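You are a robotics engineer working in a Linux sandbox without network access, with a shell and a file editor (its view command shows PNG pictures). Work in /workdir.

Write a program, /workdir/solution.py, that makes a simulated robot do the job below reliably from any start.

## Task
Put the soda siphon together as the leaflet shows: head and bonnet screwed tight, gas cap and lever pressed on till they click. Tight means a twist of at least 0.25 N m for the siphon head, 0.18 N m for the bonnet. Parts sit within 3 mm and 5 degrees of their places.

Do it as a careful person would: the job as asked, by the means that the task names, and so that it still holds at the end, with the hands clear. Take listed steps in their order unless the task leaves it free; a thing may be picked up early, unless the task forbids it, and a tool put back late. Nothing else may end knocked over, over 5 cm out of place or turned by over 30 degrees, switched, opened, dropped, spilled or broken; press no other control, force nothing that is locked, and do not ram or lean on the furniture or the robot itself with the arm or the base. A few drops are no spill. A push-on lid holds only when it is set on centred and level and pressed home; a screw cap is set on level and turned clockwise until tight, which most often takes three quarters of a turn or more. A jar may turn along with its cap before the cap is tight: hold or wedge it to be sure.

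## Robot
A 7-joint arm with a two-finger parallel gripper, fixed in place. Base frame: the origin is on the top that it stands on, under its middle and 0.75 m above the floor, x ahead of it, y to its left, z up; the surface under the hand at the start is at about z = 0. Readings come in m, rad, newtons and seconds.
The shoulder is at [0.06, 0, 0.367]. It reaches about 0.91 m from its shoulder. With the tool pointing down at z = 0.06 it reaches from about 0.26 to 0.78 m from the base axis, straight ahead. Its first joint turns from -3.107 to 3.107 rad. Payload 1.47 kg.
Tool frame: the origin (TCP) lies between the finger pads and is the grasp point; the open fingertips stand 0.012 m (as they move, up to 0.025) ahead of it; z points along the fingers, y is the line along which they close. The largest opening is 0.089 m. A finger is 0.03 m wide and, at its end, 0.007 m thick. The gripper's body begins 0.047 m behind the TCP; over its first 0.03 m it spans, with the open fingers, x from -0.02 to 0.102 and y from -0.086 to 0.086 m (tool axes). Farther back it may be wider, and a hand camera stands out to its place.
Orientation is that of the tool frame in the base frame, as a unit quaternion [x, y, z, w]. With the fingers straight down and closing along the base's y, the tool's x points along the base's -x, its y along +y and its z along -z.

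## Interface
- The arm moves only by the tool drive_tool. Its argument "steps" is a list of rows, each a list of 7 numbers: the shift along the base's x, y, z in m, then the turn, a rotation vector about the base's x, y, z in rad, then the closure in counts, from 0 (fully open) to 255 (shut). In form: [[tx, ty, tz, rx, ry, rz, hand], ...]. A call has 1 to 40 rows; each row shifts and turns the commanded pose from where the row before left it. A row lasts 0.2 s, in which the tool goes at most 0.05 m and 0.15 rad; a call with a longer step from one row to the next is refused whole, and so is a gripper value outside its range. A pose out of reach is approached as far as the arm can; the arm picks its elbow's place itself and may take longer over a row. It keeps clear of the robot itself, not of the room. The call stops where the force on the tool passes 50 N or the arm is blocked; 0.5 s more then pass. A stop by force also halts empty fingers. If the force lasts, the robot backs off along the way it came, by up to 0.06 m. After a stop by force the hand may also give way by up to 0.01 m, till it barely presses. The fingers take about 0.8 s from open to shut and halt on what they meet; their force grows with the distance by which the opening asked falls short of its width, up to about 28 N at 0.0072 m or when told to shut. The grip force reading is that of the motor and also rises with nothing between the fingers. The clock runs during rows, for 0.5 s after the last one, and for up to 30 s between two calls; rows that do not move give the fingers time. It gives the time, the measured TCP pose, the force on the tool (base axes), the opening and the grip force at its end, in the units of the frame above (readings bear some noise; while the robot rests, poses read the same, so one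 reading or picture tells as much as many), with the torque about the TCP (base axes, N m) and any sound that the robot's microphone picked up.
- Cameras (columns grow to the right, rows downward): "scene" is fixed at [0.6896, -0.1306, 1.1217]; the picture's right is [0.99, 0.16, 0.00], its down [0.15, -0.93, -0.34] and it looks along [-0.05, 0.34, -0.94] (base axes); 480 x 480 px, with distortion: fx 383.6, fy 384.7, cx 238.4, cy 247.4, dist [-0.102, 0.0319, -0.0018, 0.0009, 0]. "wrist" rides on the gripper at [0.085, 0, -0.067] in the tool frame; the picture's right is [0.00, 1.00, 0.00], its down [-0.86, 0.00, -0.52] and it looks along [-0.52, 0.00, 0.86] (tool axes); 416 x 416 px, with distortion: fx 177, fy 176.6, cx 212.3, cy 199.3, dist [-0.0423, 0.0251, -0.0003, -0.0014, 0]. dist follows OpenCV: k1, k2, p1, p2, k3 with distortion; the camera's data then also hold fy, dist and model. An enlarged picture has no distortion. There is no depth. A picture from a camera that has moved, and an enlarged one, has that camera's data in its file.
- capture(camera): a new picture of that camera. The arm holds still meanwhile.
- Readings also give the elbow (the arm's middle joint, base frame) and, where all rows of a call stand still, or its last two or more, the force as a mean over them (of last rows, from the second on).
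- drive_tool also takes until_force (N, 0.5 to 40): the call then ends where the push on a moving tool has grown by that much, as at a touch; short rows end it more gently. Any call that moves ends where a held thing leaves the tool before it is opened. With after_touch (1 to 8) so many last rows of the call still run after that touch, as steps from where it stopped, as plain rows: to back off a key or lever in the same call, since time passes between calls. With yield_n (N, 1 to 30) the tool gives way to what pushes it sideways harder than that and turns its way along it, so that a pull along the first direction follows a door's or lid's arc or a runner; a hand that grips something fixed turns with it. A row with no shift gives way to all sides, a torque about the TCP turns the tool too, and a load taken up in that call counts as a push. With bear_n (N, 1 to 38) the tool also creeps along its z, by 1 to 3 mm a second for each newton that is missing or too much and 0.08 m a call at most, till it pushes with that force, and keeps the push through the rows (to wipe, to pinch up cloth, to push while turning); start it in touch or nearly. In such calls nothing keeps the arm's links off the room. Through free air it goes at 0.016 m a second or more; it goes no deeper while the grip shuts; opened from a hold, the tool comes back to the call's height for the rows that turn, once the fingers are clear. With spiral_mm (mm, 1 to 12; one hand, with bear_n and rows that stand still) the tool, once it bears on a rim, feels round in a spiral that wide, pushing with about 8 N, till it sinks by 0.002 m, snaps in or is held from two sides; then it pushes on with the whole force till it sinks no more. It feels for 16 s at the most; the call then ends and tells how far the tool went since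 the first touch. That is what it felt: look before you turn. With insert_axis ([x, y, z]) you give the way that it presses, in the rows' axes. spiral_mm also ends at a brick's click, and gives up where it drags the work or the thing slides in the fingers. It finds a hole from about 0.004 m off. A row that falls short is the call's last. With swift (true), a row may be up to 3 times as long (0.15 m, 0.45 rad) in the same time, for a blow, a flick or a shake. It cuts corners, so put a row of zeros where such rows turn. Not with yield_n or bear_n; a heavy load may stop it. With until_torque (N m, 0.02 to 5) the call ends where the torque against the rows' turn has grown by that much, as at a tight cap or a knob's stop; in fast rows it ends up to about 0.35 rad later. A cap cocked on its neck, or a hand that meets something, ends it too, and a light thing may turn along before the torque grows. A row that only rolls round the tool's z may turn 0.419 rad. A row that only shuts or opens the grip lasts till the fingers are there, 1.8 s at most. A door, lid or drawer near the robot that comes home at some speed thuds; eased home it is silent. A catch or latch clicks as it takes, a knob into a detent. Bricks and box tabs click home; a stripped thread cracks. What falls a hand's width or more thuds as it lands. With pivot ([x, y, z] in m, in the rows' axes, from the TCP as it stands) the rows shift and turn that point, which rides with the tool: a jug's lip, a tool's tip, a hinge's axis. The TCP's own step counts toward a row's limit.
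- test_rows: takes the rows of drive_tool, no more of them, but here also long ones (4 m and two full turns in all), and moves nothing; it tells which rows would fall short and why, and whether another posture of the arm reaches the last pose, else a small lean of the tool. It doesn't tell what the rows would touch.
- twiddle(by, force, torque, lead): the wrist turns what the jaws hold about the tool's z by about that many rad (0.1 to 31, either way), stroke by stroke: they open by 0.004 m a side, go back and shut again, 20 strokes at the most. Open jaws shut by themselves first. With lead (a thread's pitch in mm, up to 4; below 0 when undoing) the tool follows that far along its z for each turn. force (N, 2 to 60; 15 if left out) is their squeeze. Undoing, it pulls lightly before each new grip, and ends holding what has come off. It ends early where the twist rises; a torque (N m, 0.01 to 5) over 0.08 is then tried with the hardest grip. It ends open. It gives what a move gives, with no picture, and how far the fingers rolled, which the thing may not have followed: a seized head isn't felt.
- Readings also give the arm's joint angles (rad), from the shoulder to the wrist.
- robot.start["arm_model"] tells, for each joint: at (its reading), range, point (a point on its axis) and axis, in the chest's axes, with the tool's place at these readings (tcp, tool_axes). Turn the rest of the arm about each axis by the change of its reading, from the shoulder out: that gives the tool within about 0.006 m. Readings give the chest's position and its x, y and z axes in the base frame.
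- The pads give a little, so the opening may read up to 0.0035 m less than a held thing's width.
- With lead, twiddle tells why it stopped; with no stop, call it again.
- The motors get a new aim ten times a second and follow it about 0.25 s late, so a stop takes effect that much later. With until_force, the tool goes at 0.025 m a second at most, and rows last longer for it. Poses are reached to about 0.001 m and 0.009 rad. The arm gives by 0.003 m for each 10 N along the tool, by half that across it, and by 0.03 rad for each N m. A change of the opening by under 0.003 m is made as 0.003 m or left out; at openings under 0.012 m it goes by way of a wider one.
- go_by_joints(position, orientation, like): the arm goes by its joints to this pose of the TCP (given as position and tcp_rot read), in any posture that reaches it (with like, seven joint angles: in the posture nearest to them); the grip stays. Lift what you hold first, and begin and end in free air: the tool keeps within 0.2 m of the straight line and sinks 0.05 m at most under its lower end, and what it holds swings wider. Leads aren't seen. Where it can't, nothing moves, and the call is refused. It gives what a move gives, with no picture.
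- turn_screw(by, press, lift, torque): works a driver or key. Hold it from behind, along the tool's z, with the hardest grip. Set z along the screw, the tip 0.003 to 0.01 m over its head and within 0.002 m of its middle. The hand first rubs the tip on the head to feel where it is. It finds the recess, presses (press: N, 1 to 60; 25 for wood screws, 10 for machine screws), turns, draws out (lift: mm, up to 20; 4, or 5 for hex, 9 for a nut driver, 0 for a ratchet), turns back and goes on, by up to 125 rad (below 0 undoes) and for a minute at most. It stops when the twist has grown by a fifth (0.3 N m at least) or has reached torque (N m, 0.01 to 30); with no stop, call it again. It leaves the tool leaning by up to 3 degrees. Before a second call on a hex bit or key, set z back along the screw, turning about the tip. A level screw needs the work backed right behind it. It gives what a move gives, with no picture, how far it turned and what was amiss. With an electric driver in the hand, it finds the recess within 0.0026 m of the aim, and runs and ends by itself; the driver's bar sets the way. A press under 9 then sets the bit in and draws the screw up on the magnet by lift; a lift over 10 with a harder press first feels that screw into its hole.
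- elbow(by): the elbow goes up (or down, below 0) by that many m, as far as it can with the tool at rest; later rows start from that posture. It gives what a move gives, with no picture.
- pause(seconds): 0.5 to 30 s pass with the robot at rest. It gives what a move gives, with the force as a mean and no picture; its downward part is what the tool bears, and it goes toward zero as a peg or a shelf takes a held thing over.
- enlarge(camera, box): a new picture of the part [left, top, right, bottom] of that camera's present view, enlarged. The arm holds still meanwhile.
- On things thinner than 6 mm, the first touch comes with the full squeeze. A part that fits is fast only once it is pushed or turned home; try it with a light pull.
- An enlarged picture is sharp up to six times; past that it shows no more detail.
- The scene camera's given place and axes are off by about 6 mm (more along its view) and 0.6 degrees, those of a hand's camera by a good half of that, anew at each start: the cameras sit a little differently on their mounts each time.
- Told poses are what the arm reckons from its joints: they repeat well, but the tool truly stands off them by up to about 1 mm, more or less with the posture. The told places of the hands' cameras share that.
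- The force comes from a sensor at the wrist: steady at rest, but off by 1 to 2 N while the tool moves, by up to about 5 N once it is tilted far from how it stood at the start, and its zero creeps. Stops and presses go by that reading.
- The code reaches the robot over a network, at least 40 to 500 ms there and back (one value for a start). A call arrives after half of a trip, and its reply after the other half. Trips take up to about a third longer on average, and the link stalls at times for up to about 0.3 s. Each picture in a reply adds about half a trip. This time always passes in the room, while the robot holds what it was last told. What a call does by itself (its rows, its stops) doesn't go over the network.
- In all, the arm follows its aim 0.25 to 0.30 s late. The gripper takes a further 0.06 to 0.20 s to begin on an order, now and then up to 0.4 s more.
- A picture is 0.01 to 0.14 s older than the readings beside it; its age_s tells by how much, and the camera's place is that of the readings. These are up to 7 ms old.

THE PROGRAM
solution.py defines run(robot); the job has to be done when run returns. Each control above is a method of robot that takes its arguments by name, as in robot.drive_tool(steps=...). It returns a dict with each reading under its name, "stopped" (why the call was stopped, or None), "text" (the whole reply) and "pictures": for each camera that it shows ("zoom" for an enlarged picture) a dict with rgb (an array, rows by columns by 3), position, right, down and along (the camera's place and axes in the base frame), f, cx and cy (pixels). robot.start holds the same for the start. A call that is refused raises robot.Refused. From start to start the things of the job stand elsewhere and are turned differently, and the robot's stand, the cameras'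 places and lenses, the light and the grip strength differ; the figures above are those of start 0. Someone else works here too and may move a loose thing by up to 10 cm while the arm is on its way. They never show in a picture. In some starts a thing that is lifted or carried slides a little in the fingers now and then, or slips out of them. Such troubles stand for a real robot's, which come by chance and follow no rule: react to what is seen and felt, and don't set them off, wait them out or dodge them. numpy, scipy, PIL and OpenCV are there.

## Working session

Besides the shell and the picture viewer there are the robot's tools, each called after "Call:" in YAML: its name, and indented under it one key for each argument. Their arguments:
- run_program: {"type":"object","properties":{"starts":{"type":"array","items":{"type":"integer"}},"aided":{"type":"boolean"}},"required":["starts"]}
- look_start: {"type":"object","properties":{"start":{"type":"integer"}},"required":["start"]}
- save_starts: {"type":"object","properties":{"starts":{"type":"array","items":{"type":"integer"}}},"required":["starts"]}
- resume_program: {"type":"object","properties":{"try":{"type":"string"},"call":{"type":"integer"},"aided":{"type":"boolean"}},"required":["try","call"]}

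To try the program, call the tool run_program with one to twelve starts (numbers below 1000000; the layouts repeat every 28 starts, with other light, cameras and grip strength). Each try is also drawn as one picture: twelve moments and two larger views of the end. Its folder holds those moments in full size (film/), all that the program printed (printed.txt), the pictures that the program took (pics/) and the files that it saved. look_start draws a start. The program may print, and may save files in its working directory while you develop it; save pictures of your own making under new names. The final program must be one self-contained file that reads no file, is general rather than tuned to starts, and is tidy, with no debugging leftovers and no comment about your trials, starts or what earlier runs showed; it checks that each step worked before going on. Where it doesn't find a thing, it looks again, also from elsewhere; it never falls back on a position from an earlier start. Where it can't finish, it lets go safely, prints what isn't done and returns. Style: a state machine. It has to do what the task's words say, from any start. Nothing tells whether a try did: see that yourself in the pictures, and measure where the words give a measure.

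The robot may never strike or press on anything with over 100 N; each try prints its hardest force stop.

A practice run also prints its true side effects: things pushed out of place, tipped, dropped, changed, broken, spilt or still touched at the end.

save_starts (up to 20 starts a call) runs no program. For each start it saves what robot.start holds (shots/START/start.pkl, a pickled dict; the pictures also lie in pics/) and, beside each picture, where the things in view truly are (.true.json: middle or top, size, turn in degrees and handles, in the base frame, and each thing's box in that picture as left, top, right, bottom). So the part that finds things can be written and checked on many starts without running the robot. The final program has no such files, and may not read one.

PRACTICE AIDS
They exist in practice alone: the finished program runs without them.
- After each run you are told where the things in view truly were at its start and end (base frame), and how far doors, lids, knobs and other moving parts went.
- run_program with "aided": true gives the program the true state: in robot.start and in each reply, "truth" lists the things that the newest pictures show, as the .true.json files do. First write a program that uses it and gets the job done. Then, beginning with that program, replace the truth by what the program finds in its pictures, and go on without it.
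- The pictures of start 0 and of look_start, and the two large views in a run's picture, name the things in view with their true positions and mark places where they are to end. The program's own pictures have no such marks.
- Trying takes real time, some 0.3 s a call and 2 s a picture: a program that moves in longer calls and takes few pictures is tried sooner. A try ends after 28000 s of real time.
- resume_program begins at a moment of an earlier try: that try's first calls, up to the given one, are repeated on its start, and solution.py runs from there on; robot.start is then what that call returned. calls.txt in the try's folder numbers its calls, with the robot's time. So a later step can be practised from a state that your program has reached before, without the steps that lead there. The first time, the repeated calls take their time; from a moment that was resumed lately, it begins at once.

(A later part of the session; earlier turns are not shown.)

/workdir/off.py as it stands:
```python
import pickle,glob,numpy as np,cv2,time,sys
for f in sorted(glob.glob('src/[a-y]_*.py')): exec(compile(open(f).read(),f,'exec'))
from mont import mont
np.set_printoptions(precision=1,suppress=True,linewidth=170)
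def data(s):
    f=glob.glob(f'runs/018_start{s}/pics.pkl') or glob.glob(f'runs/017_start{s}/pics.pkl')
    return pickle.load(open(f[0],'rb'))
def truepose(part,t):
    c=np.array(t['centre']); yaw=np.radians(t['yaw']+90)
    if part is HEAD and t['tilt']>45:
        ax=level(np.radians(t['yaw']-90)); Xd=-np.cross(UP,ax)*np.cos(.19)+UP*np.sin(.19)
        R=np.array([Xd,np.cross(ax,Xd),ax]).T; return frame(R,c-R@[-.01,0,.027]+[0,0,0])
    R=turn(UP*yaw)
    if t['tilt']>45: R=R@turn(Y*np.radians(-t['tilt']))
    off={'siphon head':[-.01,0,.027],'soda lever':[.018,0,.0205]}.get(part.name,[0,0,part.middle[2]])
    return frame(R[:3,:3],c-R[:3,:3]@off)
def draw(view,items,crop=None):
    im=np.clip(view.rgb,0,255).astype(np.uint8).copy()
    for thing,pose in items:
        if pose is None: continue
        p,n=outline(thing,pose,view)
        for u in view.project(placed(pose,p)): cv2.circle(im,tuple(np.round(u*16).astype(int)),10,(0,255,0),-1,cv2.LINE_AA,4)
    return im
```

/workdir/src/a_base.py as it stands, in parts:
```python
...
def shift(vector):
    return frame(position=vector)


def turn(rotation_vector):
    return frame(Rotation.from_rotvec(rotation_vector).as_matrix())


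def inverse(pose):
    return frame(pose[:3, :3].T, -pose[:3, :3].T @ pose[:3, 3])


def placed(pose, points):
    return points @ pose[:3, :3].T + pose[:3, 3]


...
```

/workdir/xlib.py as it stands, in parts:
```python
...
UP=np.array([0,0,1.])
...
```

```bash
cd /workdir && cat t8.py t9.py t4.py t5.py | head -90; cat mont.py; head -30 runs/018_start3/calls.txt | cut -c1-200
```

```text
from off import *
ims=[]
part={p.name[-3:]:p for p in PARTS}[sys.argv[1]]; tag=sys.argv[2]
for s in map(int,sys.argv[3:]):
    P=data(s); eye=Eye(); T=P[-1]['truth']
    V=lambda tag:[View(p,eye) for p in P if p['tag']==tag]
    eye.learn_tint(V('over'))
    B=np.array([*T['siphon bottle']['centre'][:2],0])
    bore=calibrate(eye,V('neck'),B+[.004,-.003,.170])
    tp=truepose(part,T[part.name]); c=placed(tp,part.middle)
    S=[v for v in V(tag if tag=='survey' else part.name) if v.shows(v.project(c),12)]
    pose,sup=fit(part,tp,S,(5*MM,5*MM,.3*MM,.01,.01,.2))
    G=guesses(part,S,c*[1,1,0],.01)
    print(s,len(S),round(sup,2),(placed(pose,part.middle)-c)*1000,[(round(l,2),round(np.degrees(lean(g)))) for l,g in G[:2]+[x for x in G if lean(x[1])<.1]])
    for v in S[:2]:
        u=v.project(c); h=int(v.focal*part.size*1.8/np.linalg.norm(v.pose[:3,3]-c))
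        for im in (draw(v,[]),draw(v,[(part,pose)]),(np.dstack([v.colour(part.colours)]*3)*255).astype(np.uint8)):
            ims.append(cv2.getRectSubPix(im,(2*h,2*h),tuple(map(float,u))))
mont(ims,'v/a.png',6,220)
from off import *
import off
s=int(sys.argv[1]); part={p.name[-3:]:p for p in PARTS}[sys.argv[2]]
P=data(s); eye=Eye(); T=P[-1]['truth']
V=lambda tag:[View(p,eye) for p in P if p['tag']==tag]
eye.learn_tint(V('over'))
B=np.array([*T['siphon bottle']['centre'][:2],0])
bore=calibrate(eye,V('neck'),B+[.004,-.003,.170])
S=V('survey'); tb=Table(S,bore); print(T[part.name]['centre'])
ims=[]; r0=off.recognise
def rec(part,views,spot,rad):
    sc,pose=r0(part,views,spot,rad); vs=[v for v in views if v.shows(v.project(spot),12)]; print(spot*1000,round(sc,2),len(vs))
    for v in vs[:2]:
        h=int(v.focal*part.size*2.5/np.linalg.norm(v.pose[:3,3]-spot))
        for im in (draw(v,[(part,pose)]),(np.dstack([v.colour(part.colours)]*3)*255).astype(np.uint8)): ims.append(cv2.getRectSubPix(im,(2*h,2*h),tuple(map(float,v.project(spot)))))
    return sc,pose
off.recognise=rec
tb.search([part],S)
mont(ims,'v/a.png',8,160)
from off import *
import sys
ims=[]
for s in map(int,sys.argv[1:]):
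    P=data(s); eye=Eye(); T=P[-1]['truth']
    V=lambda tag:[View(p,eye) for p in P if p['tag']==tag]
    eye.learn_tint(V('over'))
    B=np.array([*T['siphon bottle']['centre'][:2],0])
    bore=calibrate(eye,V('neck'),B+[.004,-.003,.170])
    g=ground_grid(B,.5,.002,0)
    S=V('survey')
    L=mosaic(S,('table',),g)
    seen=np.isfinite(L).sum(0)
    rgb=[]
    for v in S:
        px=v.project(g); rgb.append(np.where(v.shows(px)[...,None],sample(v.rgb,px),np.nan))
    import warnings; warnings.simplefilter('ignore')
    im=np.nan_to_num(np.nanmedian(rgb,axis=0)).astype(np.uint8)
    m=np.dstack([np.nan_to_num(np.nanmax(L,0))*255,mean_seen(L)*255,np.minimum(seen,4)*60]).astype(np.uint8)
    for I in (im,m):
        I=np.ascontiguousarray(I)
        c=lambda p:(int((p[1]-B[1]+.5)/.002),int((p[0]-B[0]+.5)/.002))
        for x in (.1,.15): cv2.line(I,c((x,-.15)),c((x,.15)),(0,255,0),1)
        ims.append(I)
mont(ims,'v/a.png',4,400)
from off import *
import sys
ims=[]
for s in (9,2,18):
    P=data(s); eye=Eye(); T=P[-1]['truth']
    V=lambda tag:[View(p,eye) for p in P if p['tag']==tag]
    eye.learn_tint(V('over'))
    B=np.array([*T['siphon bottle']['centre'][:2],0])
    bore=calibrate(eye,V('neck'),B+[.004,-.003,.170])
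    S=[v for v in V('survey')+V('wide') if v.shows(v.project(np.array([.12,0,.1])),20)]
    for v in S[:4]:
        im=np.clip(v.rgb*1.8,0,255).astype(np.uint8).copy()
        b=box((-120,125),(-160,160),(60,100))
        for i in range(4):
            for a,c in ((b[0,i],b[0,(i+1)%4]),(b[1,i],b[1,(i+1)%4]),(b[0,i],b[1,i])):
                cv2.line(im,tuple(v.project(a).astype(int)),tuple(v.project(c).astype(int)),(0,255,0),1)
        ims.append(im)
mont(ims,'v/a.png',4,400)
import sys
from PIL import Image
def mont(files,out,cols=2,size=None):
    ims=[Image.open(f).convert('RGB') if isinstance(f,str) else Image.fromarray(f) for f in files]
    if size: ims=[i.resize((size,int(size*i.size[1]/i.size[0])),Image.LANCZOS) for i in ims]
    w=max(i.size[0] for i in ims);h=max(i.size[1] for i in ims)
    rows=(len(ims)+cols-1)//cols
    M=Image.new('RGB',(w*cols,h*rows))
    for k,i in enumerate(ims): M.paste(i,((k%cols)*w,(k//cols)*h))
    M.save(out)
if __name__=='__main__':
    mont(sys.argv[4:],sys.argv[1],int(sys.argv[2]),int(sys.argv[3]) or None)
1 6.6 s go_by_joints
2 6.9 s enlarge
3 14.4 s go_by_joints
4 14.7 s enlarge
5 21.6 s go_by_joints
6 21.9 s enlarge
7 22.3 s enlarge
8 22.7 s enlarge
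9 23.1 s enlarge
10 23.5 s enlarge
11 26.3 s go_by_joints
12 26.6 s enlarge
13 27.0 s enlarge
14 27.3 s enlarge
15 27.8 s enlarge
16 28.1 s enlarge
17 31.1 s go_by_joints
18 31.4 s enlarge
19 31.8 s enlarge
20 32.2 s enlarge
21 32.6 s enlarge
22 33.1 s enlarge
23 35.9 s go_by_joints
24 36.3 s enlarge
25 36.6 s enlarge
26 37.0 s enlarge
27 37.4 s enlarge
28 37.8 s enlarge
29 39.5 s go_by_joints
30 39.9 s enlarge
```

```bash
cd /workdir && python3 - <<'E'
from off import *
import json
for s in range(20):
    T=data(s)[-1]['truth']; t=T['peg board']; bp=shift(np.array([*t['centre'][:2],0]))@turn(UP*np.radians(t['yaw']))
    o=f'{s}'
    for n in ('valve spring','valve pin','neck seal','gas cap','bonnet','riser tube'):
        p=placed(inverse(bp),np.array(T[n]['centre']))*1000
        if abs(p[0])<100 and abs(p[1])<60: o+=f' {n} {p} tilt {T[n]["tilt"]}'
    print(o)
E
for d in runs/009* runs/010* runs/011* runs/012*; do echo "== $d"; grep -E '^[0-9]+ t|^bear|^s[0-9]|touch' $d/printed.txt | cut -c1-150 | head -24; done
```

```text
0 riser tube [-55.2  14.4 101. ] tilt 0
1 riser tube [-55.1  14.8 101. ] tilt 0
2 riser tube [-55.7  14.7 101. ] tilt 0
3 riser tube [-54.8  14.4 101. ] tilt 0
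4 riser tube [-55.5  14.8 101. ] tilt 0
5 riser tube [-54.9  15.5 101. ] tilt 0
6 riser tube [-54.7  14.5 101. ] tilt 0
7 riser tube [-54.5  15.3 101. ] tilt 0
8 riser tube [-55.1  14.8 101. ] tilt 0
9 riser tube [-54.5  15.1 101. ] tilt 0
10 riser tube [-54.8  14.8 101. ] tilt 0
11 riser tube [-55.3  14.8 101. ] tilt 0
12 valve spring [92. 30. 11.] tilt 0 riser tube [-55.  15. 101.] tilt 0
13 riser tube [-55.   15.8 101. ] tilt 0
14 riser tube [-54.9  15.5 101. ] tilt 0
15 valve spring [ 1.9 36.2 25. ] tilt 0 riser tube [-54.9  15.5 101. ] tilt 0
16 valve spring [ 55.9 -31.1  25. ] tilt 0 riser tube [-55.1  14.5 101. ] tilt 0
17 riser tube [-55.1  15.3 101. ] tilt 0
18 riser tube [-55.5  14.9 101. ] tilt 0
19 riser tube [-54.4  14.5 101. ] tilt 0
== runs/009_start3
touch t 212.8 p [0.4503, 0.2948, 0.1987] F [-0.4, -0.3, -0.2] T [-0.02, -0.03, 0.0] open 0.0436 27.5 q7 -2.51 | stopped in row 18: the force on the to
bear t 214.7 p [0.4508, 0.295, 0.1988] F [-2.8, -2.3, 7.4] T [-0.14, 0.12, -0.01] open 0.0436 27.5 q7 -2.51 | 
0 t 215.9 p [0.4504, 0.2957, 0.1985] F [-2.8, -2.4, 6.0] T [-0.27, 0.18, 0.03] open 0.0436 26.9 q7 -2.121 | 
1 t 217.0 p [0.4503, 0.2957, 0.1982] F [-2.7, -0.8, 4.6] T [-0.27, 0.22, 0.06] open 0.0436 27.6 q7 -1.73 | 
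2 t 218.2 p [0.4504, 0.2957, 0.198] F [-3.3, -1.4, 6.2] T [-0.23, 0.28, 0.04] open 0.0436 26.8 q7 -1.344 | 
3 t 219.5 p [0.4505, 0.2956, 0.1978] F [-1.4, -0.4, 4.9] T [-0.06, 0.03, 0.03] open 0.0436 27.5 q7 -0.962 | 
4 t 221.0 p [0.4504, 0.2957, 0.1976] F [-1.6, -1.9, 4.1] T [-0.03, 0.07, 0.06] open 0.0436 27.0 q7 -0.567 | 
5 t 222.3 p [0.4503, 0.2956, 0.1974] F [-1.4, -1.4, 4.1] T [-0.05, 0.1, 0.06] open 0.0436 27.3 q7 -0.176 | 
6 t 223.4 p [0.4504, 0.2956, 0.1973] F [-1.7, -1.7, 4.1] T [-0.05, 0.06, 0.06] open 0.0436 26.7 q7 0.211 | 
7 t 224.7 p [0.4504, 0.2954, 0.197] F [-1.2, -0.9, 5.2] T [-0.03, 0.13, 0.05] open 0.0436 27.0 q7 0.6 | 
8 t 226.2 p [0.4505, 0.2955, 0.1969] F [-1.9, -1.3, 4.1] T [-0.08, 0.05, 0.06] open 0.0436 27.2 q7 0.99 | 
9 t 227.5 p [0.4505, 0.2954, 0.1967] F [-1.9, -1.4, 5.5] T [-0.07, 0.09, 0.05] open 0.0436 26.7 q7 1.372 | 
10 t 228.6 p [0.4505, 0.2953, 0.1965] F [-0.9, -0.2, 3.0] T [-0.03, 0.03, 0.06] open 0.0436 26.9 q7 1.768 | 
11 t 229.8 p [0.4506, 0.2955, 0.1962] F [-2.5, -2.2, 6.1] T [-0.07, 0.1, 0.05] open 0.0436 27.7 q7 2.149 | 
12 t 231.4 p [0.4507, 0.2955, 0.1961] F [-2.6, -2.1, 6.4] T [-0.07, 0.08, 0.05] open 0.0436 27.2 q7 2.531 | 
== runs/010_start3
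0 t 247.7 p [0.4511, 0.2956, 0.1971] F [-2.0, -1.2, 3.9] T [-0.02, 0.06, 0.04] open 0.044 27.6 q7 -0.091 | 
1 t 249.6 p [0.4511, 0.2956, 0.1969] F [-1.8, -1.2, 3.7] T [-0.06, 0.05, 0.04] open 0.044 27.7 q7 0.346 | 
2 t 251.6 p [0.4511, 0.2955, 0.1966] F [-2.7, -1.4, 5.3] T [-0.06, 0.06, 0.06] open 0.044 28.1 q7 0.787 | 
3 t 253.5 p [0.451, 0.2954, 0.1964] F [-2.2, -1.7, 5.7] T [-0.09, 0.13, 0.06] open 0.044 27.6 q7 1.218 | 
4 t 255.5 p [0.451, 0.2953, 0.1962] F [-2.3, -0.8, 3.9] T [-0.04, 0.06, 0.06] open 0.044 27.6 q7 1.649 | 
5 t 257.4 p [0.4509, 0.2952, 0.1959] F [-2.0, -1.3, 4.3] T [-0.04, 0.07, 0.05] open 0.044 28.1 q7 2.079 | 
6 t 259.4 p [0.4507, 0.2952, 0.1956] F [-1.9, -1.2, 4.1] T [-0.09, 0.06, 0.04] open 0.044 27.6 q7 2.508 | 
0 t 276.0 p [0.4506, 0.2951, 0.1965] F [-1.4, -1.4, 3.7] T [-0.09, 0.04, 0.04] open 0.044 27.7 q7 -0.099 | 
1 t 278.0 p [0.4505, 0.2955, 0.1963] F [-1.5, -1.1, 3.8] T [-0.08, 0.07, 0.05] open 0.044 28.2 q7 0.344 | 
2 t 280.0 p [0.4505, 0.2956, 0.1961] F [-1.2, -1.2, 3.7] T [-0.11, 0.05, 0.05] open 0.044 27.6 q7 0.778 | 
3 t 282.0 p [0.4506, 0.2957, 0.1959] F [-1.5, -1.3, 3.8] T [-0.09, 0.06, 0.04] open 0.044 27.6 q7 1.211 | 
4 t 284.0 p [0.4508, 0.2956, 0.1956] F [-1.4, -1.1, 4.2] T [-0.09, 0.07, 0.05] open 0.044 26.9 q7 1.646 | 
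5 t 285.9 p [0.4508, 0.2956, 0.1954] F [-1.3, -1.5, 4.2] T [-0.08, 0.07, 0.05] open 0.044 27.7 q7 2.072 | 
6 t 287.9 p [0.4509, 0.2956, 0.1952] F [-0.4, -1.0, 2.8] T [-0.07, 0.1, 0.04] open 0.044 27.5 q7 2.503 | 
0 t 298.1 p [0.451, 0.2957, 0.1959] F [-1.8, -1.2, 3.5] T [-0.08, 0.07, 0.05] open 0.044 27.8 q7 -0.101 | 
1 t 300.1 p [0.451, 0.2956, 0.1957] F [-1.8, -1.1, 3.6] T [-0.06, 0.08, 0.05] open 0.044 27.6 q7 0.333 | 
2 t 302.1 p [0.4512, 0.2957, 0.1954] F [-1.6, -1.2, 3.8] T [-0.08, 0.09, 0.05] open 0.044 27.8 q7 0.768 | 
3 t 304.1 p [0.4512, 0.2956, 0.1952] F [-1.9, -0.8, 3.8] T [-0.09, 0.1, 0.04] open 0.044 27.8 q7 1.203 | 
4 t 306.0 p [0.4512, 0.2956, 0.1949] F [-1.8, -1.3, 3.7] T [-0.09, 0.1, 0.05] open 0.044 27.7 q7 1.634 | 
5 t 308.0 p [0.4507, 0.2953, 0.1948] F [-1.9, -1.6, 4.1] T [-0.06, 0.08, 0.06] open 0.044 28.2 q7 2.063 | 
6 t 310.0 p [0.4506, 0.2952, 0.1946] F [-0.9, -0.9, 2.2] T [-0.05, 0.06, 0.04] open 0.044 27.6 q7 2.484 | 
== runs/011_start3
0 t 331.5 p [0.4506, 0.295, 0.1938] F [-1.9, -1.1, 3.9] T [-0.07, 0.09, 0.04] open 0.044 27.8 q7 -0.066 | 
1 t 333.6 p [0.4507, 0.2953, 0.1938] F [-2.6, -0.4, 4.5] T [-0.3, 0.13, 0.04] open 0.044 27.8 q7 0.367 | 
2 t 335.3 p [0.4506, 0.2948, 0.1936] F [-0.3, -1.1, 0.1] T [0.0, 0.08, -0.11] open 0.0436 27.2 q7 0.6 | stopped in row 5: the torque grew by the amoun
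== runs/012_start3
touch t 374.9 p [0.4507, 0.2953, 0.2354] F [0.5, 0.1, -0.3] T [-0.03, 0.09, 0.0] open 0.0116 18.0 q7 2.225 | 
touch t 406.7 p [0.4508, 0.296, 0.2501] F [0.5, 0.1, 0.2] T [-0.04, 0.08, 0.01] open 0.0068 27.9 q7 2.217 | stopped in row 15: the force on the tool c
touch t 443.8 p [0.4508, 0.2955, 0.2411] F [0.5, 0.2, -0.3] T [-0.05, 0.09, 0.01] open 0.0308 27.8 q7 -2.501 | stopped in row 22: the force on the too
bear t 445.9 p [0.4507, 0.2955, 0.237] F [-1.7, -1.5, 5.9] T [-0.13, 0.17, 0.01] open 0.0308 27.3 q7 -2.499 | 
bear t 447.6 p [0.4512, 0.296, 0.2371] F [-2.8, -2.4, 9.5] T [-0.2, 0.23, 0.03] open 0.0308 27.7 q7 -2.498 | 
0 t 449.6 p [0.4512, 0.296, 0.237] F [-3.3, -2.3, 9.8] T [-0.19, 0.29, 0.04] open 0.0308 27.6 q7 -1.613 | 
1 t 451.6 p [0.4514, 0.2963, 0.2371] F [-2.9, -2.4, 9.2] T [-0.15, 0.26, 0.04] open 0.0308 27.9 q7 -0.724 | 
2 t 453.6 p [0.4512, 0.2963, 0.2369] F [-3.2, -2.0, 9.3] T [-0.17, 0.23, 0.03] open 0.0308 27.8 q7 0.166 | 
3 t 455.5 p [0.4513, 0.2958, 0.2366] F [-3.7, -2.7, 9.6] T [-0.32, 0.27, 0.04] open 0.0308 27.9 q7 1.056 | 
4 t 457.5 p [0.4507, 0.2955, 0.2358] F [-3.0, -1.7, 7.8] T [-0.24, 0.27, 0.05] open 0.0308 28.3 q7 1.936 | 
5 t 459.5 p [0.4509, 0.2958, 0.2356] F [-2.6, -1.8, 9.1] T [-0.12, 0.19, 0.04] open 0.0308 28.0 q7 2.822 | 
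```

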